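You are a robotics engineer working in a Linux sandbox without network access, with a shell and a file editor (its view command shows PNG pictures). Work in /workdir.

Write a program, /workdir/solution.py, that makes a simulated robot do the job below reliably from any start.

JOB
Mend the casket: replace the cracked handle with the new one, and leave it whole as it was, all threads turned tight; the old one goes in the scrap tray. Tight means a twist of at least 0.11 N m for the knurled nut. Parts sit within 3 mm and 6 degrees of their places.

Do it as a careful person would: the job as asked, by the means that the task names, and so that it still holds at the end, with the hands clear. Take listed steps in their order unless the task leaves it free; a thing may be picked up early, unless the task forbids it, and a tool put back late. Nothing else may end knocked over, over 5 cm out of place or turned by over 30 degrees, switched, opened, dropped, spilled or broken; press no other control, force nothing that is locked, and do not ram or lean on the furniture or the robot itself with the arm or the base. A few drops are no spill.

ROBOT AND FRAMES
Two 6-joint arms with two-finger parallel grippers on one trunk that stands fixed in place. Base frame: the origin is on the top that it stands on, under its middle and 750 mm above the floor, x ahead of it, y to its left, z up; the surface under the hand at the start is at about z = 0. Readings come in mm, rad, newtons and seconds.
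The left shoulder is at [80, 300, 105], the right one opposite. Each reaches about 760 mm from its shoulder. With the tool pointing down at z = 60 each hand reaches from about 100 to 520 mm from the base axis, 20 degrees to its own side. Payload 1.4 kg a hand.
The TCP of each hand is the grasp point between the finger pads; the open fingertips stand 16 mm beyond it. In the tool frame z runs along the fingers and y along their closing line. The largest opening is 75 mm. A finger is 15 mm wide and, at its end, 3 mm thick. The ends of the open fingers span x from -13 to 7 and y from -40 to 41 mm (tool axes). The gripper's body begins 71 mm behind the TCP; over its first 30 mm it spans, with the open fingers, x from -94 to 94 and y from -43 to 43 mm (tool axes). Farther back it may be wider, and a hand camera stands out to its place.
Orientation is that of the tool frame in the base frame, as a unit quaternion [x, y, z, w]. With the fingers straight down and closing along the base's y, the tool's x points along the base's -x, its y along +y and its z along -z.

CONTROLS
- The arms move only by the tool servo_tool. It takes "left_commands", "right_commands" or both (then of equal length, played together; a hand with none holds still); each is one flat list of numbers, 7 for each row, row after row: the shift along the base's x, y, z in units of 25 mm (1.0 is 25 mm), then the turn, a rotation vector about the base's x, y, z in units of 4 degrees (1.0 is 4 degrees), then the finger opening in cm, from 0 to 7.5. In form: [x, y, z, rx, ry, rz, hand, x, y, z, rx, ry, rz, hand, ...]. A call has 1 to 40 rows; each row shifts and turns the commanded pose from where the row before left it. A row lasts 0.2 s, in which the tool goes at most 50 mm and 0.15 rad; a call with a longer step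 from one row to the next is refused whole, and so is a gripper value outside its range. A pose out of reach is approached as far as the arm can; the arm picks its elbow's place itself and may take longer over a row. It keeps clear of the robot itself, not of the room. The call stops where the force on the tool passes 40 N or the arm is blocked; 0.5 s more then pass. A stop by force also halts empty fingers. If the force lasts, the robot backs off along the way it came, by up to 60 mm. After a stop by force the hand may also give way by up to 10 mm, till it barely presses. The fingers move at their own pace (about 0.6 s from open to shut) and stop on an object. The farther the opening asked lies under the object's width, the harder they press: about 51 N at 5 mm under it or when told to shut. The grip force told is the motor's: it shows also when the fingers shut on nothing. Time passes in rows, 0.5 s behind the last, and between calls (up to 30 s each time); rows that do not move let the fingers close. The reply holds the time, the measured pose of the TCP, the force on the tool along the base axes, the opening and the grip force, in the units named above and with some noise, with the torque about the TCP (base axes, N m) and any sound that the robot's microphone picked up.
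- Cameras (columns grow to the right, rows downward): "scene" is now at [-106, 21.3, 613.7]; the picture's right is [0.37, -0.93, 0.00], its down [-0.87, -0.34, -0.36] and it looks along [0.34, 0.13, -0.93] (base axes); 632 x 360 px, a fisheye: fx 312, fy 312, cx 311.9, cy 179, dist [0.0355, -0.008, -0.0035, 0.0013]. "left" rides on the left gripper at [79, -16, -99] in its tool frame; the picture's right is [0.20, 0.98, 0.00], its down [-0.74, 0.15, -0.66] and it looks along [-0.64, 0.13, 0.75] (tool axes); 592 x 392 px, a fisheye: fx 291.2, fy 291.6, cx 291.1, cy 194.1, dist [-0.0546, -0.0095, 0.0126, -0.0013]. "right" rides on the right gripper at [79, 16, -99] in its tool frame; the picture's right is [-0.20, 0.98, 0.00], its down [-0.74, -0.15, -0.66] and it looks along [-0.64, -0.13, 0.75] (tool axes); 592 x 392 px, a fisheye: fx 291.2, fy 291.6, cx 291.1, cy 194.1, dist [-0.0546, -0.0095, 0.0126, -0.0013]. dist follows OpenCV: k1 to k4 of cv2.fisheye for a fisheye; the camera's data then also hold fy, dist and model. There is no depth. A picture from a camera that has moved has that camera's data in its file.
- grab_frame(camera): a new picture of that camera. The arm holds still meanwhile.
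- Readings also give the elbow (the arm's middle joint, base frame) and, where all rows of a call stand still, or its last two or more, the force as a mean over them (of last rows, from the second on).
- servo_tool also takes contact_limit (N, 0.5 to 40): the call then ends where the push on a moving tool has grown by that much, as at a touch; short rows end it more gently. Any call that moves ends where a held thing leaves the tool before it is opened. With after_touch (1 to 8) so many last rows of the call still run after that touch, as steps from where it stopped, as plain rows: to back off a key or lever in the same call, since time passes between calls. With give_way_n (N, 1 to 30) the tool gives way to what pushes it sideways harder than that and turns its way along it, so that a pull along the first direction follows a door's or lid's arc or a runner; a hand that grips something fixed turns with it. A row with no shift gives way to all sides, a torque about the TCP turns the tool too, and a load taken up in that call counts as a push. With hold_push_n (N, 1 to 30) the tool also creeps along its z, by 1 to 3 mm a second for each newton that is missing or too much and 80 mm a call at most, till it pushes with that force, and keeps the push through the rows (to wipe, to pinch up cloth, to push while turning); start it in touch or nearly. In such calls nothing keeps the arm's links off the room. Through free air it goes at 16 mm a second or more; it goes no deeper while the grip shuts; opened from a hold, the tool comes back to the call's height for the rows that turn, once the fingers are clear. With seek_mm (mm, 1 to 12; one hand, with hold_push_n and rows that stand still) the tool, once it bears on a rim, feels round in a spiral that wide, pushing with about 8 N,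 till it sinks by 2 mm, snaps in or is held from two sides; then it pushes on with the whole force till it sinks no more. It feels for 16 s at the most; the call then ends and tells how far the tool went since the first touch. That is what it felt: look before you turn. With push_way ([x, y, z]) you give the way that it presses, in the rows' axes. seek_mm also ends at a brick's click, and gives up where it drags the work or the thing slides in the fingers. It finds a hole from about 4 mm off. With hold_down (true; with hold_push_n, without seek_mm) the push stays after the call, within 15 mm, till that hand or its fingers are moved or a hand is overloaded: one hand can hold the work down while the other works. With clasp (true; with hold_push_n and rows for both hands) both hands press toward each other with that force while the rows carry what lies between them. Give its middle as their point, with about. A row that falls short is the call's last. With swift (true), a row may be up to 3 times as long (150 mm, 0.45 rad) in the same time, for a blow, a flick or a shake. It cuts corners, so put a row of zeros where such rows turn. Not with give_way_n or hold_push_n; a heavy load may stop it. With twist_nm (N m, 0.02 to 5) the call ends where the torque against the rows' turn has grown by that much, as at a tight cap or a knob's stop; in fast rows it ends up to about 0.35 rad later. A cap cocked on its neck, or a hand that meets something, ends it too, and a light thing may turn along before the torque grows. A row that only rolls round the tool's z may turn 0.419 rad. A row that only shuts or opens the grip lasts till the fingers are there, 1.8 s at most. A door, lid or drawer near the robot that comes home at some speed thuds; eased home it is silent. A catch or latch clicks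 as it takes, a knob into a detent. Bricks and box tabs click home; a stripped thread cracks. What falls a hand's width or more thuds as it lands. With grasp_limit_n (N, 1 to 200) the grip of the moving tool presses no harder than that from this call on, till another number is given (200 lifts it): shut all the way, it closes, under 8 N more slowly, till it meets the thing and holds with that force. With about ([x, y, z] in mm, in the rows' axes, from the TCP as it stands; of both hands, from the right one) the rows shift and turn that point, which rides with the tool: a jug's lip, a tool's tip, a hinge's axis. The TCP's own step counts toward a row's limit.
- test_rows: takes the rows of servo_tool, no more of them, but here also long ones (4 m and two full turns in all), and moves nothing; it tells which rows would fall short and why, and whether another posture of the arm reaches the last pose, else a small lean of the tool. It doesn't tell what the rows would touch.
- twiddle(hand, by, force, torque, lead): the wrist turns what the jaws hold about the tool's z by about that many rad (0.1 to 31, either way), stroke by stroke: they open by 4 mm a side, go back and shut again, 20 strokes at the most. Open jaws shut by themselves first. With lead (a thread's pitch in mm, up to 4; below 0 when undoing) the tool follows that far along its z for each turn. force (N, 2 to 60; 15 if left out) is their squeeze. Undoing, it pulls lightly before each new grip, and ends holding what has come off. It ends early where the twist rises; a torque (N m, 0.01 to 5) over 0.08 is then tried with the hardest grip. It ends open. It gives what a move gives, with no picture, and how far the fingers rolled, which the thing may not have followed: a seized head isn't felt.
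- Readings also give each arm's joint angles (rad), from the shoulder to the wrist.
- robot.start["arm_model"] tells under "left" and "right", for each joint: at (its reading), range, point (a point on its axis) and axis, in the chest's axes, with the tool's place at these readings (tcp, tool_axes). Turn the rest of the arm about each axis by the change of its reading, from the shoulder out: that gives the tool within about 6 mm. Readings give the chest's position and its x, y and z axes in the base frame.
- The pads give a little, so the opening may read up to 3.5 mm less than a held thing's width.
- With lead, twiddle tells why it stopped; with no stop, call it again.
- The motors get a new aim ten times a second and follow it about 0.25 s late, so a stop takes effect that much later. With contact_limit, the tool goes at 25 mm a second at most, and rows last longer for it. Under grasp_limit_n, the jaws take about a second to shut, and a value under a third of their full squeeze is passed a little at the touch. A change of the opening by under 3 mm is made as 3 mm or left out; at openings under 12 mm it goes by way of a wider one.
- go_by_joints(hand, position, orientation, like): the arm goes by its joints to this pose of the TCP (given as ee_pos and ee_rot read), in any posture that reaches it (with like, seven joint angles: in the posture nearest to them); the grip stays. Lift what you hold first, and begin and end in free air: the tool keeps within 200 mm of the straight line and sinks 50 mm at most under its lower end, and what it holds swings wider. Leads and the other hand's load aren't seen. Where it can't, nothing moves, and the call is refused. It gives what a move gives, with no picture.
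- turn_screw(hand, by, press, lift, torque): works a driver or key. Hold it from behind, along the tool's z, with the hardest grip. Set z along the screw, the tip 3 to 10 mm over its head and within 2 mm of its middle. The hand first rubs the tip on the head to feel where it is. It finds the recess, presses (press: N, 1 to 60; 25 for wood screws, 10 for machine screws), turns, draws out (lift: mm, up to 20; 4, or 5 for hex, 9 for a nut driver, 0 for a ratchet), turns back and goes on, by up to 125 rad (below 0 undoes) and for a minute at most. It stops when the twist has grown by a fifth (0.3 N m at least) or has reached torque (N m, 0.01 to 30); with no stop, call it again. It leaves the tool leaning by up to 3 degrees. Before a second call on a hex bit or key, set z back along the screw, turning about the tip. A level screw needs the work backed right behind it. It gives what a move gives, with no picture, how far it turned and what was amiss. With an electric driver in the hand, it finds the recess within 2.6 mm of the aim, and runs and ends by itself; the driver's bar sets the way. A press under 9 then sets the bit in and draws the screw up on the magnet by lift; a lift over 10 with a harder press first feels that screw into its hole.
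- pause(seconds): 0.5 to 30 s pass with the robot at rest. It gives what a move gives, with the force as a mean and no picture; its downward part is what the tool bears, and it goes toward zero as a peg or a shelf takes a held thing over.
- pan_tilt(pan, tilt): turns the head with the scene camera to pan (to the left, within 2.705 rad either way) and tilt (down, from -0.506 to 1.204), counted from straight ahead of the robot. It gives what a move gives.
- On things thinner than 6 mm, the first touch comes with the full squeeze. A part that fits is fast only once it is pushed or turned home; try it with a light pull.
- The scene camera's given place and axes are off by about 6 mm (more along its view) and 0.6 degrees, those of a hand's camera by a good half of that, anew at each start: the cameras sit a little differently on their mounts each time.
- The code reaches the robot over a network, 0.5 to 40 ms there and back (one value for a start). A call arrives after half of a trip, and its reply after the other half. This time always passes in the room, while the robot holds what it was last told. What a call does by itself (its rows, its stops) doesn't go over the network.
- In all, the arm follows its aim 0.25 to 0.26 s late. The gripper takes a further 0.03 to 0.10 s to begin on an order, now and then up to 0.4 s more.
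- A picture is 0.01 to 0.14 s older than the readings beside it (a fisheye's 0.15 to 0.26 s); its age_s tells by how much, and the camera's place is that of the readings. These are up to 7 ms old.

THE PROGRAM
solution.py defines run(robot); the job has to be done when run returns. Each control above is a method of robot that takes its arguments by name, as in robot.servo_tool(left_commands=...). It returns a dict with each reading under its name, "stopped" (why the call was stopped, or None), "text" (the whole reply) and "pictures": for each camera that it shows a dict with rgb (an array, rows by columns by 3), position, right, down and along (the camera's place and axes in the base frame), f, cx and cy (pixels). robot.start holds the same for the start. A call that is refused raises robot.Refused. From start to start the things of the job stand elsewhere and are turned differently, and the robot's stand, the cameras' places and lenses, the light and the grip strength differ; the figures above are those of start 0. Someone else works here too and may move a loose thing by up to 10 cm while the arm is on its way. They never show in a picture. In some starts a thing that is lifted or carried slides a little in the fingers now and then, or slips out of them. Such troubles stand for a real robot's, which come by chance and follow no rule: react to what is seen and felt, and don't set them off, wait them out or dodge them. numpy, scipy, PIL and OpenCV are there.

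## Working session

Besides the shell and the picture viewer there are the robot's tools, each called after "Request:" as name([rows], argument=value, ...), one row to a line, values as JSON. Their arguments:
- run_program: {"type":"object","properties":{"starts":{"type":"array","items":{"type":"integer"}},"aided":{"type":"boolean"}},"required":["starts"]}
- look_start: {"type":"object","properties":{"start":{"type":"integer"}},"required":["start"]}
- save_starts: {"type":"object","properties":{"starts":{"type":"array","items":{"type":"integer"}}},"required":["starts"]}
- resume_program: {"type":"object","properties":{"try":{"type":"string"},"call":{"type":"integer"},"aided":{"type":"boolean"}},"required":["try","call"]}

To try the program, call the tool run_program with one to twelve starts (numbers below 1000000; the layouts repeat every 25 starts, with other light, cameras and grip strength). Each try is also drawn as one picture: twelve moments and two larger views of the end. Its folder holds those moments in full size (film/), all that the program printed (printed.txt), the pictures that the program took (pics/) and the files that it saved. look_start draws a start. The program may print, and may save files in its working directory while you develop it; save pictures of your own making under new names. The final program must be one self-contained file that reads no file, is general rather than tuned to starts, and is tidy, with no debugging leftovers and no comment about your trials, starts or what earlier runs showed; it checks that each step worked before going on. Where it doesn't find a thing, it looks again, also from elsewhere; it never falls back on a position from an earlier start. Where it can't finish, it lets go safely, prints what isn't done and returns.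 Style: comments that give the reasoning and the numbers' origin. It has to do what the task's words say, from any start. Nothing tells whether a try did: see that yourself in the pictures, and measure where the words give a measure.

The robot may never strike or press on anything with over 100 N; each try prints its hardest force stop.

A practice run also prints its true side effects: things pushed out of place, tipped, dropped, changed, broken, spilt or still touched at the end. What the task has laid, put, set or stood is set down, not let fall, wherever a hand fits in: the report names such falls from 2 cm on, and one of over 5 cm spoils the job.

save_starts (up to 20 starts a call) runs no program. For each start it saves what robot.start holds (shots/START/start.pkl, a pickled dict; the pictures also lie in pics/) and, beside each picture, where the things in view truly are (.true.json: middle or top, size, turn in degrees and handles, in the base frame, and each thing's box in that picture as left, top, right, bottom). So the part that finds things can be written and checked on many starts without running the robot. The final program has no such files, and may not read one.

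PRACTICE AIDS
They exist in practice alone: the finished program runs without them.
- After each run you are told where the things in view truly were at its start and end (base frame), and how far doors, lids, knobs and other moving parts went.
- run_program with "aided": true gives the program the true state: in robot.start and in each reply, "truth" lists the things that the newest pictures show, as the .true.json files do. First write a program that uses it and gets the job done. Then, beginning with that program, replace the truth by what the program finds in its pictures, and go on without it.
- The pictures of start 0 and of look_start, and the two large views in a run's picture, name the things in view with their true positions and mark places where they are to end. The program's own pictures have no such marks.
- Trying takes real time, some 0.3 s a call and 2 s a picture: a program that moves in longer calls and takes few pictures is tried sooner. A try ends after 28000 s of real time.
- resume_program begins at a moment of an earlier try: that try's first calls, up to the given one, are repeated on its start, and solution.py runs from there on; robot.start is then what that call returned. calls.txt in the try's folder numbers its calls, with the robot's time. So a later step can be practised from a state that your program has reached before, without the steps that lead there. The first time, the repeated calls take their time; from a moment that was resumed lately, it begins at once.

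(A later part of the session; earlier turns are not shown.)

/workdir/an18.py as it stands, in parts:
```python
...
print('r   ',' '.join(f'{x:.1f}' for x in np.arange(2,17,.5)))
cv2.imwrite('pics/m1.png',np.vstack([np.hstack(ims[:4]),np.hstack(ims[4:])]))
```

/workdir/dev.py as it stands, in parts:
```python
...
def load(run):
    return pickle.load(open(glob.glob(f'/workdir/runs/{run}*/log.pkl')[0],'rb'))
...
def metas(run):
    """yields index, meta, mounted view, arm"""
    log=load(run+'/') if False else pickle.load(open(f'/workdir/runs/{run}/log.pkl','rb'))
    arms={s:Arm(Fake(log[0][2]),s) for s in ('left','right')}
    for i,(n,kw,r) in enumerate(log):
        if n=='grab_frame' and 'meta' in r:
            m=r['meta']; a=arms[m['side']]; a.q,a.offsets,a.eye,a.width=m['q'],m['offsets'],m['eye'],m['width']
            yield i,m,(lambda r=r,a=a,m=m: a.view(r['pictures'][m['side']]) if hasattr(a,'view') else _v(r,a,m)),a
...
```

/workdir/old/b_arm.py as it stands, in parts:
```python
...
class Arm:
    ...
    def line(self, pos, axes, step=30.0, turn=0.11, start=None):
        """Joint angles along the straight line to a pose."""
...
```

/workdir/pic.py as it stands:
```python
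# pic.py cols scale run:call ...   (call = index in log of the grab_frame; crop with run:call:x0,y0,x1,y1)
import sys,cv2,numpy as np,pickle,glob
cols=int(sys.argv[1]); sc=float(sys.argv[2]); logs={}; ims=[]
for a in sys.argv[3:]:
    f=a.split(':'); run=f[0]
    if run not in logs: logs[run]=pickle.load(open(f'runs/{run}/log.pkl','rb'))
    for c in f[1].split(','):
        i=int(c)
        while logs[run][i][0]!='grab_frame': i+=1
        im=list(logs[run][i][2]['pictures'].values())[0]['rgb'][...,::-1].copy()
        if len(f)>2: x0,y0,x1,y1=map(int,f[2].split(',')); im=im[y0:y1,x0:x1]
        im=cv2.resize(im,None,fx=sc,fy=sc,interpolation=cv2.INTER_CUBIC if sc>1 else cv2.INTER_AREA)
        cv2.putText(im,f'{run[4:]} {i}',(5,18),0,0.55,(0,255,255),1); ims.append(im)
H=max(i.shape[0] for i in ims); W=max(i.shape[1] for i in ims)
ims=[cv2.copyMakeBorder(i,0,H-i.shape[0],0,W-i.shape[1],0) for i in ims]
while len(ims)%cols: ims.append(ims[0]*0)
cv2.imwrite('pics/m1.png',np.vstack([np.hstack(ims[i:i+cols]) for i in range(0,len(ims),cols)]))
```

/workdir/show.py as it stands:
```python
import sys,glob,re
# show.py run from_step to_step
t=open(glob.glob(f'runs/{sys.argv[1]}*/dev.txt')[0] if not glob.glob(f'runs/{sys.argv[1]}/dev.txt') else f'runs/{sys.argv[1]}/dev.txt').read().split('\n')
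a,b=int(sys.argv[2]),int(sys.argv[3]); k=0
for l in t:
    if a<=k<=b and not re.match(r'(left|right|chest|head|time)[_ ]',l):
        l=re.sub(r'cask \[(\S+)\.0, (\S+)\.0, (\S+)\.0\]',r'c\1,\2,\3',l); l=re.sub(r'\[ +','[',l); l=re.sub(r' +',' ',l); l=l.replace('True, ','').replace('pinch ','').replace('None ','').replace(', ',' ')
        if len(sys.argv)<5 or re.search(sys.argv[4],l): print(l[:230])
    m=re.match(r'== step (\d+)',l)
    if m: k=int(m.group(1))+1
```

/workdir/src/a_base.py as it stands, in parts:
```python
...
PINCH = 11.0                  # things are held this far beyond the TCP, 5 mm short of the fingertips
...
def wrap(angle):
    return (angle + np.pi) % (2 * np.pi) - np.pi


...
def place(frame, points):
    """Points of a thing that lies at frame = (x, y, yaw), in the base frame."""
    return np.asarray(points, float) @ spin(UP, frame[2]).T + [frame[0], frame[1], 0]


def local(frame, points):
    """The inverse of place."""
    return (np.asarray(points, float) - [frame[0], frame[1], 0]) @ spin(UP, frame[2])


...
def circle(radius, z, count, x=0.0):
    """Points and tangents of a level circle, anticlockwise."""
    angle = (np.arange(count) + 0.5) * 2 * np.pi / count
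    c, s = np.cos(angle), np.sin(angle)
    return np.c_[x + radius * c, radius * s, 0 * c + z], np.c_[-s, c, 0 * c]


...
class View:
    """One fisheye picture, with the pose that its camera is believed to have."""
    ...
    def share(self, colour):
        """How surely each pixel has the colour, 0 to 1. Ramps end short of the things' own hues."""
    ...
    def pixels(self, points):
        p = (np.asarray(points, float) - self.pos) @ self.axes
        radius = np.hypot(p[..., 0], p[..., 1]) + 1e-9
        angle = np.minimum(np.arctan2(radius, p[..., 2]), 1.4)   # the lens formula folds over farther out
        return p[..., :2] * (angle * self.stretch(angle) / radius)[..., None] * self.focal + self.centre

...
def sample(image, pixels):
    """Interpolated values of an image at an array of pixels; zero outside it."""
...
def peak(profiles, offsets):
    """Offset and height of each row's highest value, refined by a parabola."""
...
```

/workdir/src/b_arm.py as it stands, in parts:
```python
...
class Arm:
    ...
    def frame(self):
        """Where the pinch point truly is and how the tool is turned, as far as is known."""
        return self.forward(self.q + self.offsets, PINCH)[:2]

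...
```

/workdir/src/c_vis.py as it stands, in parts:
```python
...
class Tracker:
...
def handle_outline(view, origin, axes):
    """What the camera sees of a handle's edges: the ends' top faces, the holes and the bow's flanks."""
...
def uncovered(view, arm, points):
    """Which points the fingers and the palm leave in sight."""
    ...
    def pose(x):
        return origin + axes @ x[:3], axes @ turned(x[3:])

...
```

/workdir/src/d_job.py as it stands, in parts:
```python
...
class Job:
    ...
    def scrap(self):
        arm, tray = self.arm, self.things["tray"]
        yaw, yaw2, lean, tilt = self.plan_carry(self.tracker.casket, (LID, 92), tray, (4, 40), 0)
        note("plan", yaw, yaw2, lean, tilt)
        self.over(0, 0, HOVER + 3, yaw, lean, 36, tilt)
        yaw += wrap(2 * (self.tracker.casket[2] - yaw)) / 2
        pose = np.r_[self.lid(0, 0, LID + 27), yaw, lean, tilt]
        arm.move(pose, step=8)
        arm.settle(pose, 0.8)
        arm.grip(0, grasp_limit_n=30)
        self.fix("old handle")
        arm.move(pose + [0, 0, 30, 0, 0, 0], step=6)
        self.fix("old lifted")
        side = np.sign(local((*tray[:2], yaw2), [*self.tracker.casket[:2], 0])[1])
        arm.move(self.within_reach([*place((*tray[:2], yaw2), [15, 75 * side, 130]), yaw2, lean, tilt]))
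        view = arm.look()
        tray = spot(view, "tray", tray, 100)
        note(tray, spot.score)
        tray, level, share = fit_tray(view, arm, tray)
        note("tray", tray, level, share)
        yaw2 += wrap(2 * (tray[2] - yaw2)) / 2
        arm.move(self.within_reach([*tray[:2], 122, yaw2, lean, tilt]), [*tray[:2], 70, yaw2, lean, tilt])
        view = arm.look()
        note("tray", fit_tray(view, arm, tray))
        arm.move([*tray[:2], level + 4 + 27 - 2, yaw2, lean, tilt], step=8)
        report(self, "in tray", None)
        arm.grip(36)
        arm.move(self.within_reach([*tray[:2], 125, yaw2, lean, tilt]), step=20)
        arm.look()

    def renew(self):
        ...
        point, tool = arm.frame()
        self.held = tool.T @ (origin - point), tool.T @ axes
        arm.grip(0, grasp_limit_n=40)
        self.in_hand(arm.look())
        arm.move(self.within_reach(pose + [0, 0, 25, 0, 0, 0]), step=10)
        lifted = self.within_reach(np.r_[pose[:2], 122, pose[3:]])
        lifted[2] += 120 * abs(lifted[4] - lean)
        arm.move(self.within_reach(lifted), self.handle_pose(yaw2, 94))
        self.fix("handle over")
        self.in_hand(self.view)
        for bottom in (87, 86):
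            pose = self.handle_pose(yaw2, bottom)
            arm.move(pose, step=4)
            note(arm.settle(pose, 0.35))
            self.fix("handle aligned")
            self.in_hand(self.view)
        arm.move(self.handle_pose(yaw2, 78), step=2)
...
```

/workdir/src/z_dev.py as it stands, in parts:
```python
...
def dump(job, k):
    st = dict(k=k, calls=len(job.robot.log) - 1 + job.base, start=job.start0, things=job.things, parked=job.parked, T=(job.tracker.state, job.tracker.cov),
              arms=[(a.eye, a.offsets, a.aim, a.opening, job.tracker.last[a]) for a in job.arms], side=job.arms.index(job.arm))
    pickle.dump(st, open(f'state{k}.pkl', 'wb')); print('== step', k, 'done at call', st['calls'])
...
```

```bash
cd /workdir; cat > an20.py <<'E'
from dev import *
# dataset of discs: picture, kind, reference top centre, how exact the reference is
D=[]
for run in ['012_start0','012_start3','012_start12','012_start41','012_start30','012_start10','012_start20','012_start9']:
    log=pickle.load(open(f'runs/{run}/log.pkl','rb'))
    for i,m,getv,a in metas(run):
        c=[t for t in m['truth'] if t['name']=='green casket']
        if not c or c[0]['tilt']>0: continue
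        f=[*c[0]['centre'][:2], m['casket'][2] + wrap(2*(np.radians(c[0]['yaw'])-m['casket'][2]))/2]
        if m['tag'] in('turned',) and i%3: continue
        v=None
        for t in m['truth']:
            if t['name'] in('knurled nut','handle collar') and t['tilt']<4:
                kind='nut' if 'nut' in t['name'] else 'collar'
                p=local(f,t['centre']); h=6.5 if kind=='nut' else 4
                exact=None
                if abs(abs(p[0])-80)<2 and abs(p[1])<3:
                    if kind=='nut' and p[2]==81 and m['tag'] in('first','over','at nut') and i<110: exact=[80*np.sign(p[0]),0,88]
                    if kind=='collar' and p[2]<74:
                        if any(u['name']=='knurled nut' and np.hypot(*(np.array(u['centre'])-t['centre'])[:2])<22 for u in m['truth']): continue
                        if i<170 and m['tag'] in('over','at collar','put','above'): exact=[80*np.sign(p[0]),0,75]
                if v is None: v=getv(); pinch=a.frame()
                ref=np.array(exact,float) if exact else p+[0,0,h]
                if not exact and abs(p[2]-h-62)<1: ref[2]=62+2*h
                D.append(dict(run=run,i=i,tag=m['tag'],kind=kind,ref=ref,exact=bool(exact),casket=m['casket'],pic=log[i][2]['pictures']['left'],pos=v.pos,axes=v.axes,pinch=pinch,width=m['width'],f=f))
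pickle.dump(D,open('discs.pkl','wb')); print(len(D),sum(d['exact'] for d in D))
E
python3 an20.py; ls -la discs.pkl
```

```text
1563 177
-rw-r--r-- 1 agent agent 366871340 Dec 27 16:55 discs.pkl
```

```bash
cd /workdir; cat > an21.py <<'E'
from dev import *
import time
D=pickle.load(open('discs.pkl','rb'))
def clear_mask(view,point,axes,width):
    mask = np.ones(view.light.shape, np.float32)
    for sign in (-1, 1):
        corners = (FINGER + [0, width / 2, -PINCH]) * [1, sign, 1]
        cloud = (corners[:, None, None] + np.linspace(0, 1, 4)[:, None] * (corners - corners[:, None])[:, :, None]).reshape(-1, 3)
        hull = cv2.convexHull(view.pixels(cloud @ axes.T + point).round().astype(np.int32))
        cv2.fillConvexPoly(mask, hull, 0)
    mask[300:] = 0
    return cv2.erode(mask, np.ones((5, 5)))
cell=0.5; span=16; rim=32
def prep(d):
    v=View(d['pic']); v.pos,v.axes=d['pos'],d['axes']; m=clear_mask(v,*d['pinch'],d['width'])
    c=place(d['casket'],d['ref']); n=int(span/cell)+rim
    g=np.mgrid[-n:n+1,-n:n+1].transpose(1,2,0)*cell
    t=v.pos-c; yaw=np.arctan2(t[1],t[0])
    P=place((c[0],c[1],yaw),np.dstack([g,np.full(g.shape[:2],c[2])])); px=v.pixels(P)
    return dict(d,pic=None,rgb=sample(v.rgb,px).astype(np.float16),vis=sample(m,px).astype(np.float16),brass=sample(v.share('brass'),px).astype(np.float16),green=sample(v.share('green'),px).astype(np.float16),dist=np.linalg.norm(t),elev=np.degrees(np.arctan2(t[2],np.hypot(*t[:2]))),yaw=yaw)
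E=[prep(d) for d in D]
E=[e for e in E if e['vis'][64-24:64+25,64-24:64+25].mean()>0.75 and e['vis'][64,64]>0.5]
pickle.dump(E,open('discs2.pkl','wb')); print(len(E),sum(e['exact'] for e in E))
E
time python3 an21.py; rm discs.pkl
cat > an22.py <<'E'
from dev import *
E=pickle.load(open('discs2.pkl','rb'))
cell=0.5; rim=32
def detect(e,R,r,d=0.75,s=0.3,wh=0.5,pen=1.0,off=20,blur=0.6):
    I=cv2.GaussianBlur(np.log(e['rgb'].astype(np.float32)+off),(0,0),blur); V=e['vis'].astype(np.float32); n=len(I)-2*rim
    def at(A,rad,a):
        i,j=rim+round(rad*np.cos(a)/cell),rim+round(rad*np.sin(a)/cell); return A[i:i+n,j:j+n]
    S=np.zeros((n,n),np.float32)
    for rad,sg,cnt,w in ((R,1,48,1-wh),(r,-1,24,wh)):
        for a in (np.arange(cnt)+.5)*2*np.pi/cnt:
            o,f,g=(at(I,rad+sg*k*d,a) for k in (1,-1,-3))
            S+=w/cnt*at(V,rad+sg*d,a)*(np.tanh(np.linalg.norm(o-f,axis=2)/s)-pen*np.tanh(np.linalg.norm(f-g,axis=2)/s))
    i,j=np.unravel_index(S.argmax(),S.shape); ax=(np.arange(n)-n//2)*cell
    x=peak(S[None,:,j],ax)[0][0]; y=peak(S[None,i,:],ax)[0][0]
    T=S.copy(); T[max(i-6,0):i+7,max(j-6,0):j+7]=0
    return x,y,S.max(),T.max()
if __name__=='__main__':
  for kind,Rs in (('nut',(11,11.5,12)),('collar',(12,12.5,13))):
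    X=[e for e in E if e['kind']==kind and e['exact'] and e['dist']<200]
    for R in Rs:
        for r in (3.4,3.9,4.4):
            o=np.array([detect(e,R,r) for e in X]); bad=np.hypot(o[:,0],o[:,1])>2
            print(kind,len(X),R,r,'bad',bad.sum(),'mean',o[~bad].mean(0),'sd',o[~bad].std(0),'min',o[:,2].min().round(2))
E
time python3 an22.py
```

```text
1136 126
nut 68 11 3.4 bad 0 mean [ 0.59 -0.01  0.55  0.25] sd [0.26 0.24 0.05 0.02] min 0.44
nut 68 11 3.9 bad 0 mean [ 0.31 -0.04  0.65  0.24] sd [0.23 0.15 0.07 0.03] min 0.51
nut 68 11 4.4 bad 0 mean [ 0.26 -0.05  0.66  0.22] sd [0.18 0.16 0.08 0.03] min 0.52
nut 68 11.5 3.4 bad 1 mean [ 0.75 -0.07  0.51  0.24] sd [0.51 0.24 0.05 0.02] min 0.38
nut 68 11.5 3.9 bad 0 mean [ 0.24 -0.05  0.61  0.22] sd [0.25 0.14 0.08 0.03] min 0.43
nut 68 11.5 4.4 bad 0 mean [ 0.21 -0.07  0.61  0.21] sd [0.22 0.16 0.09 0.03] min 0.49
nut 68 12 3.4 bad 0 mean [ 1.05 -0.1   0.46  0.23] sd [0.76 0.37 0.05 0.03] min 0.36
nut 68 12 3.9 bad 1 mean [ 0.71 -0.07  0.49  0.21] sd [0.67 0.17 0.07 0.03] min 0.35
nut 68 12 4.4 bad 0 mean [ 0.16 -0.07  0.48  0.19] sd [0.39 0.21 0.08 0.02] min 0.34
collar 41 12 3.4 bad 5 mean [ 0.09 -0.09  0.34  0.24] sd [0.6  0.78 0.03 0.03] min 0.24
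collar 41 12 3.9 bad 3 mean [ 0.03 -0.09  0.4   0.22] sd [0.5  0.48 0.03 0.03] min 0.15
collar 41 12 4.4 bad 3 mean [-0.07 -0.15  0.48  0.2 ] sd [0.43 0.28 0.04 0.03] min 0.18
collar 41 12.5 3.4 bad 5 mean [ 0.28 -0.34  0.31  0.24] sd [0.73 0.9  0.04 0.02] min 0.22
collar 41 12.5 3.9 bad 3 mean [ 0.04 -0.43  0.37  0.21] sd [0.52 0.59 0.04 0.02] min 0.15
collar 41 12.5 4.4 bad 3 mean [-0.17 -0.19  0.44  0.19] sd [0.49 0.32 0.05 0.03] min 0.15
collar 41 13 3.4 bad 6 mean [ 1.19 -0.29  0.33  0.25] sd [0.55 0.8  0.05 0.03] min 0.22
collar 41 13 3.9 bad 5 mean [ 0.79 -0.45  0.36  0.22] sd [0.58 0.63 0.05 0.02] min 0.16
collar 41 13 4.4 bad 3 mean [ 0.46 -0.27  0.38  0.21] sd [0.6  0.43 0.05 0.03] min 0.18
real	1m5.648s
user	0m58.995s
sys	0m5.269s

real	0m20.311s
user	0m19.597s
sys	0m0.261s
```

```bash
cd /workdir; cat > an23.py <<'E'
from an22 import *
for kind,Rs in (('nut',(10.7,11.2)),('collar',(11.5,12))):
    X=[e for e in E if e['kind']==kind and e['dist']<230 and not e['exact'] and e['tag'] in('put','above','shut','over','lifted nut','lifted collar','carried','aligned','at nut','at collar')][::3]
    for R in Rs:
        for r in (3.9,4.4,4.8):
            o=np.array([detect(e,R,r) for e in X]); bad=np.hypot(o[:,0],o[:,1])>3
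            print(kind,len(X),R,r,'bad',bad.sum(),'mean',o[~bad].mean(0),'sd',o[~bad].std(0),'pct',np.percentile(o[:,2],[0,5,20]).round(2))
E
time python3 an23.py
```

```text
nut 123 10.7 3.9 bad 6 mean [0.8  0.64 0.6  0.2 ] sd [0.86 0.99 0.14 0.03] pct [0.16 0.24 0.43]
nut 123 10.7 4.4 bad 6 mean [0.72 0.65 0.61 0.18] sd [0.85 0.97 0.14 0.02] pct [0.12 0.21 0.45]
nut 123 10.7 4.8 bad 6 mean [0.68 0.66 0.57 0.19] sd [0.87 0.99 0.13 0.03] pct [0.12 0.21 0.43]
nut 123 11.2 3.9 bad 7 mean [0.78 0.66 0.63 0.22] sd [0.8  0.99 0.17 0.03] pct [0.17 0.27 0.43]
nut 123 11.2 4.4 bad 7 mean [0.7  0.66 0.64 0.2 ] sd [0.82 0.98 0.17 0.03] pct [0.13 0.21 0.45]
nut 123 11.2 4.8 bad 7 mean [0.66 0.66 0.61 0.2 ] sd [0.83 1.   0.16 0.03] pct [0.14 0.21 0.43]
collar 85 11.5 3.9 bad 18 mean [1.52 0.21 0.44 0.23] sd [0.62 1.17 0.08 0.03] pct [0.16 0.19 0.32]
collar 85 11.5 4.4 bad 15 mean [1.24 0.21 0.52 0.21] sd [0.57 1.11 0.11 0.03] pct [0.12 0.17 0.35]
collar 85 11.5 4.8 bad 13 mean [1.16 0.17 0.54 0.21] sd [0.59 1.15 0.12 0.03] pct [0.12 0.17 0.39]
collar 85 12 3.9 bad 16 mean [1.32 0.3  0.49 0.21] sd [0.64 1.08 0.12 0.03] pct [0.12 0.17 0.32]
collar 85 12 4.4 bad 14 mean [1.15 0.21 0.58 0.19] sd [0.58 1.11 0.15 0.03] pct [0.11 0.16 0.39]
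collar 85 12 4.8 bad 14 mean [1.1  0.21 0.61 0.2 ] sd [0.58 1.09 0.15 0.03] pct [0.12 0.16 0.42]
real	0m39.451s
user	0m26.000s
sys	0m0.487s
```

```bash
cd /workdir; cat > an24.py <<'E'
from an22 import *
ims=[]
for kind,R,r in (('nut',11.2,4.2),('collar',12,4.6)):
    X=[e for e in E if e['kind']==kind and e['dist']<230 and e['tag'] in('put','above','shut','over','lifted nut','lifted collar','carried','aligned','at nut','at collar')][::2]
    k=0
    for e in X:
        o=detect(e,R,r)
        if (np.hypot(o[0],o[1])>3 or o[2]<0.4) and k<20:
            k+=1
            im=cv2.resize(np.clip(e['rgb'].astype(np.float32)*1.3,0,255).astype(np.uint8)[...,::-1].copy(),None,fx=1.3,fy=1.3)
            cv2.circle(im,(int((64+o[1]*2)*1.3),int((64+o[0]*2)*1.3)),int(R*2*1.3),(255,0,255),1)
            cv2.putText(im,f"{e['run'][9:]} {e['i']} {e['tag'][:6]} {kind[0]}",(1,12),0,0.4,(0,255,255),1); cv2.putText(im,f"{o[2]:.2f} d{e['dist']:.0f} e{e['elev']:.0f}",(1,160),0,0.4,(0,255,255),1); ims.append(im)
    print(kind,len(X),k)
while len(ims)%10: ims.append(ims[0]*0)
cv2.imwrite('pics/m1.png',np.vstack([np.hstack(ims[i:i+10]) for i in range(0,len(ims),10)]))
E
time python3 an24.py
```

```text
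nut 208 20
collar 148 20
real	0m11.076s
user	0m7.869s
sys	0m0.305s
```

View /workdir/pics/m1.png

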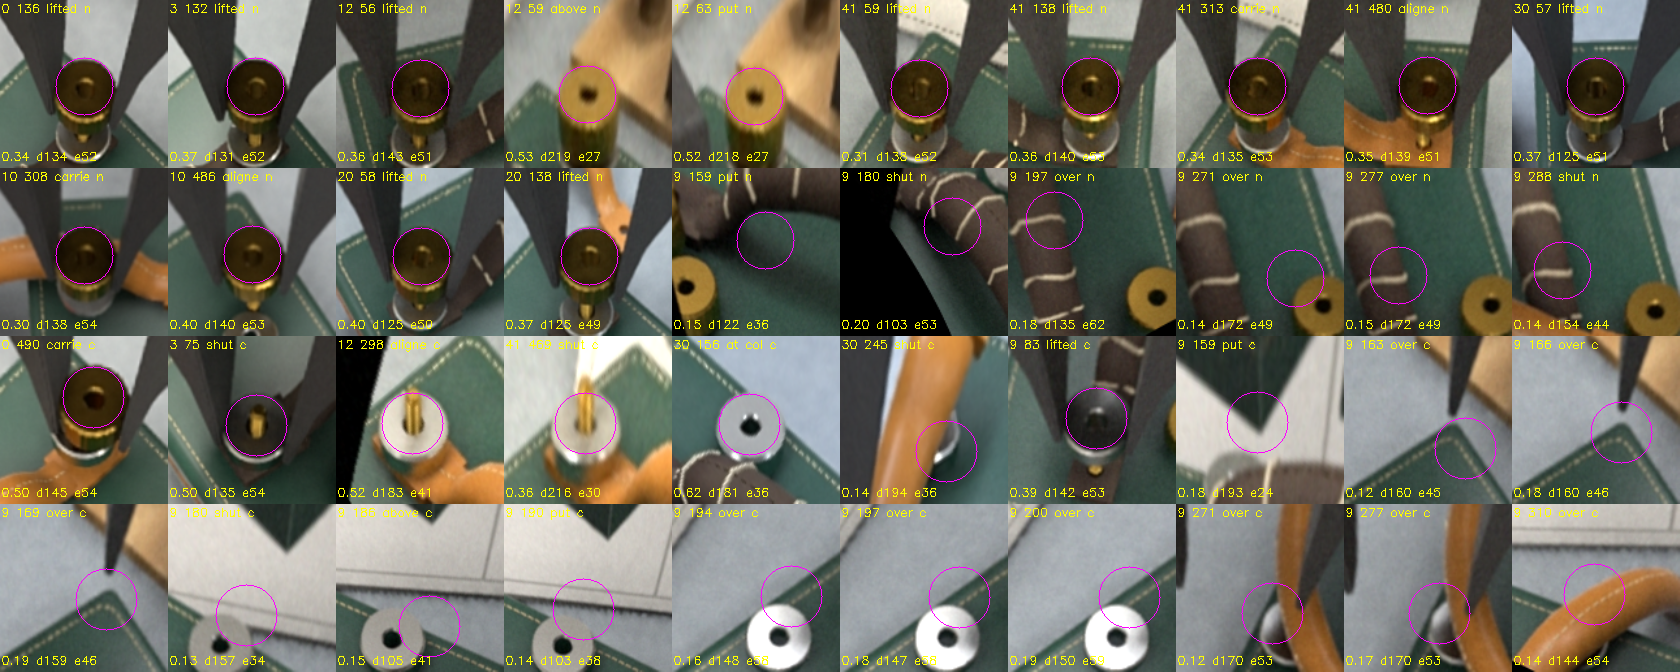

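```bash
cd /workdir; cat > an25.py <<'E'
from dev import *
for run in ['012_start0','012_start3','012_start12','012_start41','012_start30']:
    print(run,[(i,m['tag'][7:]) for i,m,g,a in metas(run) if m['tag'].startswith('handle')])
E
python3 an25.py; python3 pic.py 3 1.0 012_start0:198,201,209,230,236,240:20,0,572,330
```

```text
012_start0 [(214, 'over'), (222, 'aligned'), (230, 'aligned'), (233, 'entered'), (236, 'seated'), (240, 'left')]
012_start3 [(207, 'over'), (215, 'aligned'), (222, 'aligned'), (225, 'entered'), (228, 'seated'), (232, 'left')]
012_start12 [(214, 'over'), (222, 'aligned'), (230, 'aligned'), (233, 'entered'), (236, 'seated'), (240, 'left')]
012_start41 [(214, 'over'), (222, 'aligned'), (230, 'aligned'), (233, 'entered'), (236, 'seated'), (240, 'left')]
012_start30 [(211, 'over'), (215, 'aligned'), (221, 'aligned'), (224, 'entered'), (227, 'seated'), (231, 'left')]
```

View /workdir/pics/m1.png

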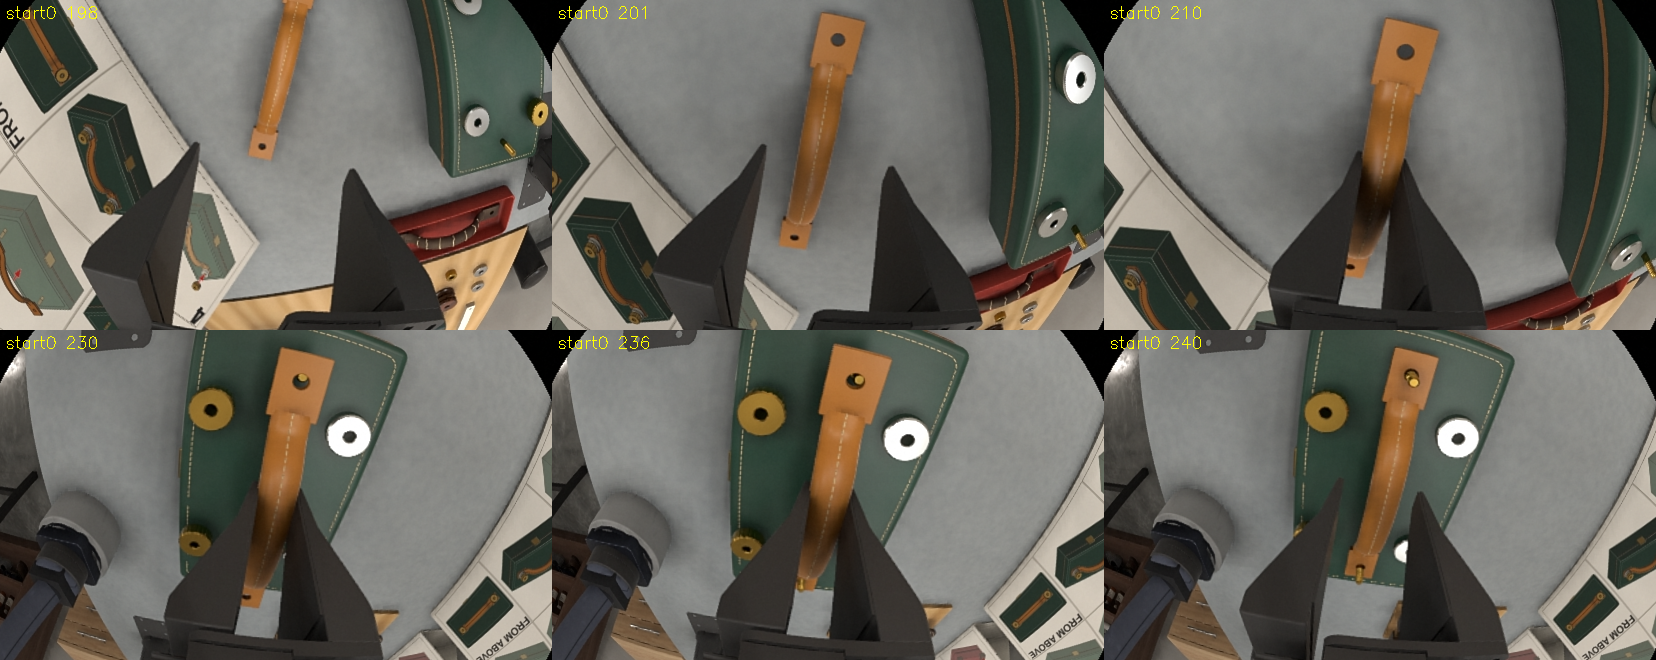

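```bash
cd /workdir; cat > an26.py <<'E'
from dev import *
ims=[]
for run in ['012_start0','012_start3','012_start12','012_start41','012_start30']:
    for i,m,getv,a in metas(run):
        if m['tag']=='handle left':
            v=getv(); yaw=a.pose()[3]; c=m['casket'].copy(); c[2]=yaw+wrap(2*(c[2]-yaw))/2
            print(run,local(c,v.pos),[(t['centre'],t['size'],t['tilt']) for t in m['truth'] if t['name']=='new handle'])
            row=[]
            for x0 in (-100,55):
                g=np.mgrid[x0:x0+45:0.15,-21:21:0.15].transpose(1,2,0)
                im=sample(v.rgb,v.pixels(place(c,np.dstack([g,np.full(g.shape[:2],67.)])))); im=np.clip(im*1.2,0,255).astype(np.uint8)[...,::-1].copy()
                for p in handle_outline(v,np.zeros(3),np.eye(3))[0][:100]:
                    if p[2]==5: cv2.circle(im,(int((p[1]+21)/.15),int((p[0]-x0)/.15)),1,(255,0,255),-1)
                row.append(im)
            ims.append(np.vstack(row))
cv2.imwrite('pics/m1.png',np.hstack(ims))
E
python3 an26.py; for s in 0 3 12 41 30; do python3 show.py 012_start$s 6 6 'in hand| handle \[|aligned' | cut -c1-170 | sed -n '1,3p;7,8p'; done
```

```text
012_start0 [-109.91  -21.77  223.8 ] [([201.0, 124.0, 80.0], [188.0, 24.0, 35.0], 0)]
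012_start3 [-94.85 -15.9  222.69] [([166.0, 41.0, 88.0], [188.0, 24.0, 35.0], 0)]
012_start12 [-107.92  -13.43  231.87] [([331.0, 71.0, 88.0], [188.0, 24.0, 35.0], 0)]
012_start41 [-107.23  -22.06  223.69] [([361.0, 262.0, 95.0], [188.0, 24.0, 35.0], 32)]
012_start30 [-95.82 -11.8  214.13] [([286.0, 145.0, 100.0], [188.0, 24.0, 35.0], 14)]
 handle [393.33 111.25 -7.12] [-0. 0.01 0.97] 0.9247311827956989
 handle [392.09 109.19 -5.38] [0.01 -0.01 0.97] 0.9420289855072463
 in hand [-25.69 0.17 22.33] [-0.56 -0.52 0.39] 0.9555555555555556 holes [array([-70.9  -140.17 -3.63]) array([63.92 -226.32 -2.4 ])]
230 t383 handle aligned (487 88 6 1) [24.1 0.8 106.6] w 18.0 F [0.7 -1.6 0.7] Mz 0.05 c200,124,42 -92.0 0 new[-1 0 104]-91/1 col[50 -37 66]-93/0
 in hand [-24.94 -0.1 20.57] [-0.22 0.37 0.08] 0.8636363636363636 holes [array([79.05 1.43 86.29]) array([-80.94 0.12 86.04])]
 handle [372.68 44.24 -9.59] [0. 0.02 -0.63] 1.0
 handle [372.1 43.23 -9.4 ] [0. 0.02 -0.63] 0.7681159420289855
 in hand [-22.46 0.31 22.98] [-0.75 0.79 -0.05] 0.6853932584269663 holes [array([110.67 -114.  -5.26]) array([77.82 -270.58 -7.35])]
222 t375 handle aligned (407 29 3 1) [21.1 -0.4 106.1] w 18.0 F [0.7 0.6 -1.5] Mz 0.0 c165,41,42 -115.0 0 new[1 -2 104]66/0
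 in hand [-19.58 -0.2 20.39] [-0.32 1.15 0.04] 0.8641975308641975 holes [array([81.17 0.05 86.3 ]) array([-78.83 -0.37 85.86])]
 handle [178.17 139.45 2.22] [-0. 0. -2.19] 0.7734375
 handle [179.24 138.69 0.74] [-0.01 -0. -2.18] 0.8768115942028986
 in hand [-25.5 0.14 25.27] [-1.29 -0.42 -0.02] 0.7934782608695652 holes [array([128.59 121.86 1.04]) array([-8.12 204.98 1.63])]
230 t388 handle aligned (493 123 4 3) [23.8 -0.9 111.1] w 18.0 F [-3.7 3.1 -0.8] Mz 0.08 c329,70,42 -94.0 0 new[-2 -2 105]-93/1 col[49 -41 66]-94/0
 in hand [-25.24 -0.05 24.24] [-1.01 -0.55 -0.05] 0.8494623655913979 holes [array([78.57 -0.62 86.19]) array([-81.42 -0.93 87.48])]
 handle [191.48 20.12 -3.82] [-0.01 0.01 0.35] 0.7388059701492538
 handle [188.18 20.19 -0.15] [-0.02 -0. 0.35] 0.8043478260869565
 in hand [-24.56 -0.63 25.38] [1.12 0.24 0.07] 0.9438202247191011 holes [array([-320.51 156.9  0.9 ]) array([-230.29 24.76 0.97])]
230 t390 handle aligned (460 89 15 1) [-24.8 0.1 110.2] w 18.2 F [1.4 -0.3 1.8] Mz 0.05 c368,260,42 -105.0 0 new[0 -1 104]74/0 nut[-51 41 69]9/0
 in hand [-24.13 -1.06 24.53] [1.95 0.9 0.25] 0.8863636363636364 holes [array([-80.44 0.26 86.39]) array([79.56 -0.84 85.37])]
 handle [304.36 -83.66 -1.63] [0. -0.01 -2.81] 0.47244094488188976
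 handle [304.02 -82.41 -2.37] [0.01 -0.01 -2.8 ] 0.37681159420289856
 in hand [-22.1 0.5 27.8] [-1.35 1.87 0.01] 0.6086956521739131 holes [array([-175.74 -133.41 -0.11]) array([-249.01 8.74 -5.07])]
221 t373 handle aligned (403 11 8 1) [20.5 0.1 111.4] w 18.2 F [3.3 -1.4 2. ] Mz 0.06 c275,140,42 -97.0 0 new[7 -1 106]82/2
 in hand [-18.98 -0.12 25.82] [0.68 1.7 0.01] 0.686046511627907 holes [array([80.75 -0.04 86.03]) array([-79.25 0.26 86.25])]
```

View /workdir/pics/m1.png

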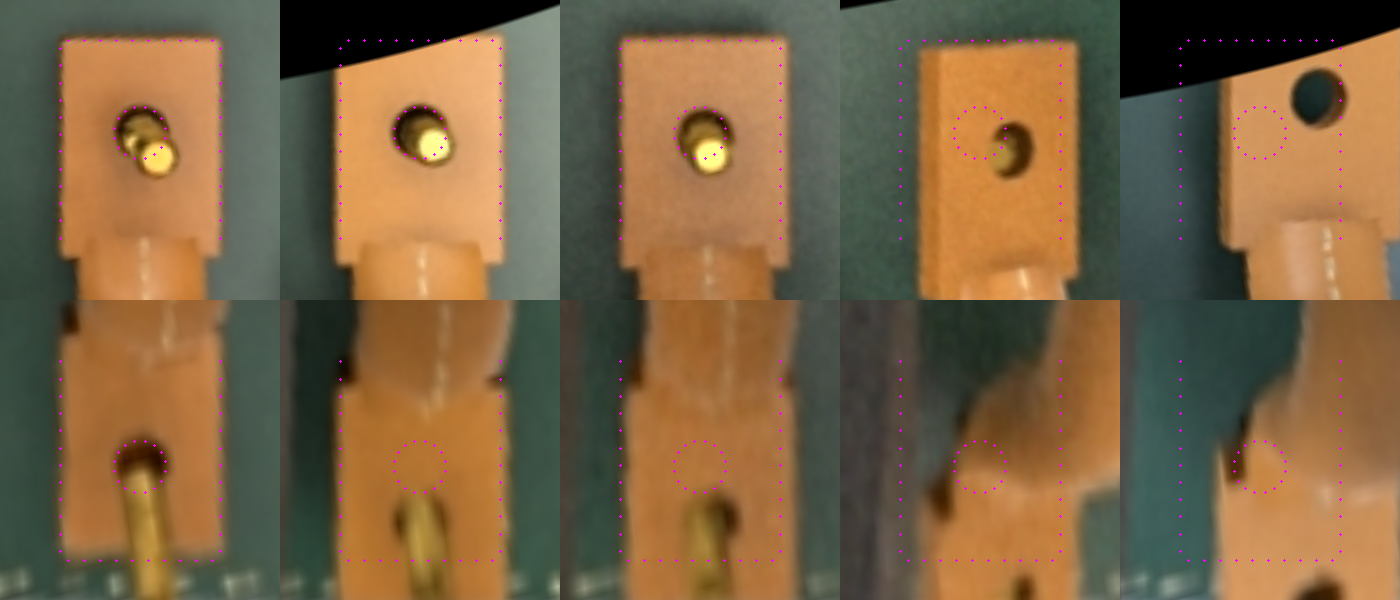

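```bash
cd /workdir; for s in 3 12 41; do python3 show.py 012_start$s 6 7 'handle (al|en|se|le)|in hand|over' | cut -c1-200 | sed -n '7,15p'; echo; done
```

```text
 in hand [-19.58 -0.2 20.39] [-0.32 1.15 0.04] 0.8641975308641975 holes [array([81.17 0.05 86.3 ]) array([-78.83 -0.37 85.86])]
225 t378 handle entered (420 36 4 3) [20.9 0.2 98.4] w 18.0 F [0.1 0.4 1.4] Mz 0.0 c165,41,42 -115.0 0 new[0 -1 96]66/0
 in hand [-19.59 -0.18 20.28] [-0.43 1.14 0.01] 0.8641975308641975 holes [array([80.96 0.82 78.64]) array([-79.04 0.34 78.32])]
228 t381 handle seated (462 41 6 3) [20.7 0.6 90. ] w 18.0 F [0.7 -3.2 12.6] Mz 0.13 c165,41,42 -115.0 0 new[0 -1 87]66/0
 in hand [-19.48 -0.06 20.48] [-0.46 1.33 -0.02] 0.8271604938271605 holes [array([80.93 1.06 70.43]) array([-79.07 0.61 69.31])]
232 t385 handle left (355 24 9 1) [20.1 -0.5 111.7] w 36.0 F [1.4 0.4 -2.9] Mz -0.01 c165,41,42 -115.0 0 new[0 -1 88]66/0
235 t388 over (479 107 7 9) [47.1 -41.5 113.8] w 39.2 F [-3.4 3.3 -4. ] Mz -0.07 c165,41,42 -115.0 0 col[52 -40 66]-115/0

 in hand [-25.24 -0.05 24.24] [-1.01 -0.55 -0.05] 0.8494623655913979 holes [array([78.57 -0.62 86.19]) array([-81.42 -0.93 87.48])]
233 t391 handle entered (577 166 5 1) [26.4 -1.2 101.3] w 18.0 F [0.1 -1.7 1.8] Mz 0.06 c329,70,42 -94.0 0 new[1 -2 95]-94/0 col[49 -41 66]-94/0
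 in hand [-25.18 -0.02 24.07] [-0.95 -0.53 -0.07] 0.851063829787234 holes [array([81.45 -0.8  77.03]) array([-78.55 -0.41 77.07])]
236 t394 handle seated (544 181 0 3) [26.4 -0.6 94. ] w 18.0 F [4.4 -3.3 10.1] Mz -0.09 c329,70,42 -94.0 0 new[1 -2 87]-93/0 col[49 -41 66]-94/0
 in hand [-25.39 0.11 24.25] [-1.55 -0.93 -0.11] 0.7368421052631579 holes [array([81.3  -0.11 69.08]) array([-78.69 -0.74 69.77])]
240 t398 handle left (493 135 0 2) [25. -1.7 114.1] w 36.0 F [-4.3 5.8 -2.7] Mz 0.02 c329,70,42 -94.0 0 new[1 -2 88]-93/0 col[49 -41 66]-94/0
243 t401 over (536 134 9 4) [49.3 -36.4 112.7] w 39.1 F [-6.4 3.2 -3.1] Mz -0.03 c329,70,42 -94.0 0 col[49 -41 66]-94/0

 in hand [-24.13 -1.06 24.53] [1.95 0.9 0.25] 0.8863636363636364 holes [array([-80.44 0.26 86.39]) array([79.56 -0.84 85.37])]
233 t393 handle entered (479 81 15 4) [-25.4 2.4 107.7] w 18.2 F [2.4 0.6 7.8] Mz -0.06 c368,260,42 -105.0 0 new[0 1 102]75/1 nut[-51 41 69]9/0
 in hand [-24.11 -1.03 24.52] [1.68 0.88 0.24] 0.8636363636363636 holes [array([-81.08 2.65 83.87]) array([78.92 2.02 82.96])]
236 t396 handle seated (508 95 20 16) [-25.6 3.4 107.5] w 18.2 F [-0.1 1.8 16.4] Mz -0.08 c368,260,42 -105.0 0 new[-1 2 101]75/1 nut[-51 41 69]9/0
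 in hand [-23.95 -1.13 24.33] [2.22 1.29 0.26] 0.8863636363636364 holes [array([-81.27 2.48 84.09]) array([78.72 2.06 82.88])]
240 t399 handle left (449 84 15 5) [-25.2 5. 112.5] w 36.2 F [0.7 1.4 -2.6] Mz -0.05 c368,260,42 -105.0 0 new[0 7 95]75/32 nut[-51 41 69]9/0
243 t403 over (453 84 2 3) [48.4 -38.5 114.9] w 39.1 F [-7.3 -1. -3.8] Mz 0.06 c368,260,42 -105.0 0 col[51 -40 66]-106/0
```

```bash
cd /workdir; cat > an27.py <<'E'
from dev import *
for run in ['012_start3','012_start12']:
    log=pickle.load(open(f'runs/{run}/log.pkl','rb')); last=None
    for i,(n,kw,r) in enumerate(log):
        t=[(t['centre'],t['tilt']) for t in r.get('truth',[]) if t['name']=='new handle']
        if t and t!=last and i>222: print(run,i,t); last=t
    print([ (t['name'],t.get('centre',t.get('top')),t.get('size')) for t in log[240][2]['truth']])
E
python3 an27.py; python3 pic.py 2 1.5 012_start3:207,228:60,0,560,300 012_start12:198,236:60,0,560,300
```

```text
012_start3 223 [([166.0, 41.0, 96.0], 0)]
012_start3 226 [([166.0, 41.0, 87.0], 0)]
012_start3 229 [([166.0, 41.0, 88.0], 0)]
012_start3 259 [([166.0, 40.0, 80.0], 0)]
012_start3 319 [([167.0, 40.0, 80.0], 0)]
012_start3 329 [([167.0, 41.0, 80.0], 0)]
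012_start3 392 [([167.0, 40.0, 80.0], 0)]
012_start3 483 [([167.0, 41.0, 80.0], 0)]
012_start3 504 [([166.0, 41.0, 80.0], 0)]
[('green casket', [165.0, 41.0, 42.0], [224.0, 123.0, 84.0]), ('new handle', [166.0, 41.0, 88.0], [188.0, 24.0, 35.0]), ('handle collar', [223.0, 71.0, 66.0], [27.0, 27.0, 8.0]), ('handle collar', [182.0, -20.0, 66.0], [27.0, 27.0, 8.0]), ('knurled nut', [151.0, 103.0, 69.0], [25.0, 25.0, 13.0]), ('knurled nut', [109.0, 10.0, 69.0], [25.0, 25.0, 13.0]), ('cracked handle', [234.0, 260.0, 22.0], [188.0, 24.0, 35.0]), ('scrap tray', [245.0, 267.0, 4.0], [74.0, 219.0]), ('red box bag', [395.0, -480.0, 56.0], [200.0, 120.0, 91.0]), ('corner guard', [292.0, -288.0, 21.0], [35.0, 35.0, 18.0]), ('corner guard', [352.0, -288.0, 21.0], [35.0, 35.0, 18.0]), ('scrap tray', [245.0, 267.0, 13.0], [80.0, 225.0, 26.0]), ('peg board', [357.0, -255.0, 15.0], [112.0, 180.0, 29.0]), ('corner guard', [292.0, -222.0, 21.0], [35.0, 35.0, 18.0]), ('corner guard', [352.0, -222.0, 21.0], [35.0, 35.0, 18.0]), ('leather rosette', [417.0, -255.0, 27.0], [42.0, 42.0, 6.0])]
012_start12 223 [([330.0, 70.0, 103.0], 0)]
012_start12 224 [([330.0, 69.0, 100.0], 0)]
012_start12 225 [([331.0, 69.0, 101.0], 0)]
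012_start12 226 [([331.0, 68.0, 102.0], 0)]
012_start12 227 [([331.0, 68.0, 105.0], 1)]
012_start12 231 [([331.0, 71.0, 95.0], 0)]
012_start12 234 [([331.0, 71.0, 87.0], 0)]
012_start12 237 [([331.0, 71.0, 88.0], 0)]
012_start12 269 [([331.0, 71.0, 88.0], 1)]
012_start12 270 [([331.0, 70.0, 80.0], 0)]
012_start12 291 [([331.0, 69.0, 80.0], 0)]
012_start12 292 [([329.0, 68.0, 80.0], 0)]
012_start12 351 [([329.0, 69.0, 80.0], 0)]
012_start12 355 [([328.0, 69.0, 80.0], 0)]
012_start12 394 [([328.0, 69.0, 79.0], 0)]
012_start12 399 [([328.0, 69.0, 80.0], 0)]
012_start12 410 [([328.0, 69.0, 79.0], 0)]
012_start12 414 [([328.0, 69.0, 80.0], 0)]
[('green casket', [329.0, 70.0, 42.0], [224.0, 123.0, 84.0]), ('new handle', [331.0, 71.0, 88.0], [188.0, 24.0, 35.0]), ('handle collar', [373.0, 116.0, 66.0], [27.0, 27.0, 8.0]), ('handle collar', [367.0, 20.0, 66.0], [27.0, 27.0, 8.0]), ('knurled nut', [294.0, 122.0, 69.0], [25.0, 25.0, 13.0]), ('knurled nut', [287.0, 22.0, 69.0], [25.0, 25.0, 13.0]), ('cracked handle', [230.0, 309.0, 22.0], [188.0, 24.0, 35.0]), ('scrap tray', [245.0, 317.0, 4.0], [74.0, 219.0]), ('red box bag', [395.0, -430.0, 56.0], [200.0, 120.0, 91.0]), ('corner guard', [292.0, -238.0, 21.0], [35.0, 35.0, 18.0]), ('corner guard', [352.0, -238.0, 21.0], [35.0, 35.0, 18.0]), ('leaflet', [591.0, 13.0, 133.0], [420.0, 193.0, 265.0]), ('scrap tray', [245.0, 317.0, 13.0], [80.0, 225.0, 26.0]), ('peg board', [357.0, -205.0, 15.0], [112.0, 180.0, 29.0]), ('corner guard', [292.0, -172.0, 21.0], [35.0, 35.0, 18.0]), ('corner guard', [352.0, -172.0, 21.0], [35.0, 35.0, 18.0])]
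```

View /workdir/pics/m1.png

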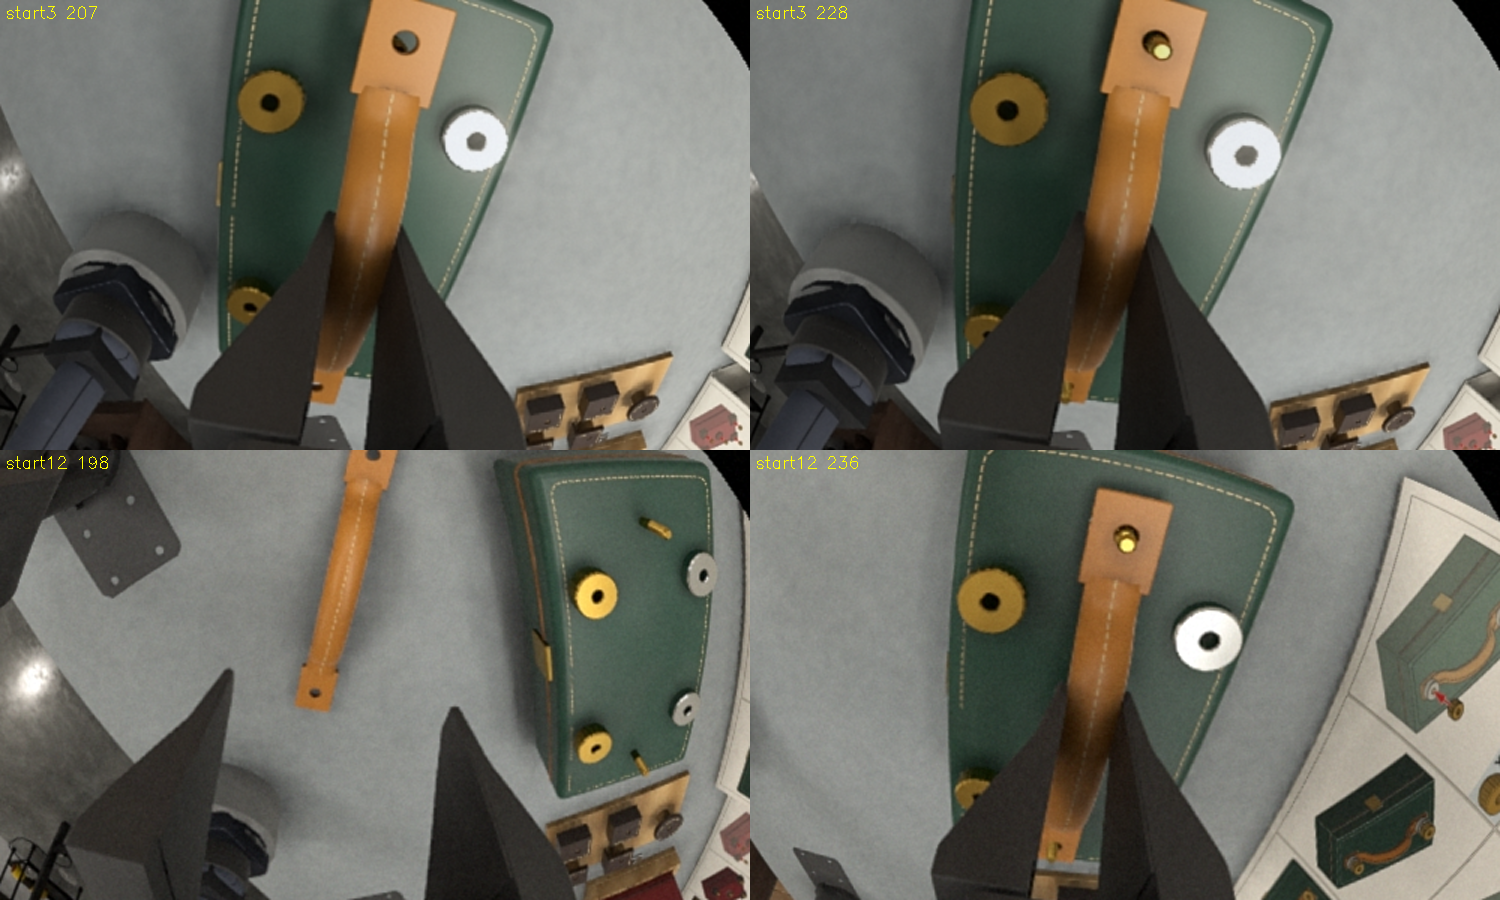

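```bash
cd /workdir; cat > an28.py <<'E'
from dev import *
ims=[]
for run in ['012_start0','012_start3','012_start12','012_start41','012_start30','012_start10']:
    log=pickle.load(open(f'runs/{run}/log.pkl','rb')); last=None
    for i,m,getv,a in metas(run):
        if m['tag'] in('old lifted','handle over','put','above') and i>80 and i<225: 
            v=getv()
            for s in (-80,80):
                c=place(m['casket'],[s,0,75]); t=v.pos-c; el=np.degrees(np.arctan2(t[2],np.hypot(*t[:2]))); px=v.pixels(c)
                cov=[u for u in m['truth'] if u['name'] in('knurled nut','handle collar') and np.hypot(*(np.array(u['centre'])-c)[:2])<15]
                if el<62 and 10<px[0]<580 and 10<px[1]<250 and not cov and uncovered(v,a,c[None])[0]:
                    yaw=np.arctan2(t[1],t[0]); g=np.mgrid[92:54:-0.15,-9:9:0.15].transpose(1,2,0)
                    P=place((c[0],c[1],yaw),np.dstack([0*g[...,0],g[...,1],g[...,0]]))
                    im=np.clip(sample(v.rgb,v.pixels(P))*1.3,0,255).astype(np.uint8)[...,::-1].copy()
                    for z in (62,70,81,84): cv2.line(im,(0,int((92-z)/.15)),(12,int((92-z)/.15)),(255,0,255),1)
                    for y in (-3,3): cv2.line(im,(int((y+9)/.15),0),(int((y+9)/.15),14),(255,0,255),1)
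                    cv2.putText(im,f'{np.linalg.norm(t):.0f} e{el:.0f}',(1,250),0,0.4,(0,255,255),1); ims.append(im)
print(len(ims)); ims=ims[:26]
while len(ims)%13: ims.append(ims[0]*0)
cv2.imwrite('pics/m1.png',np.vstack([np.hstack(ims[i:i+13]) for i in range(0,len(ims),13)]))
E
python3 an28.py
```

```text
39
```

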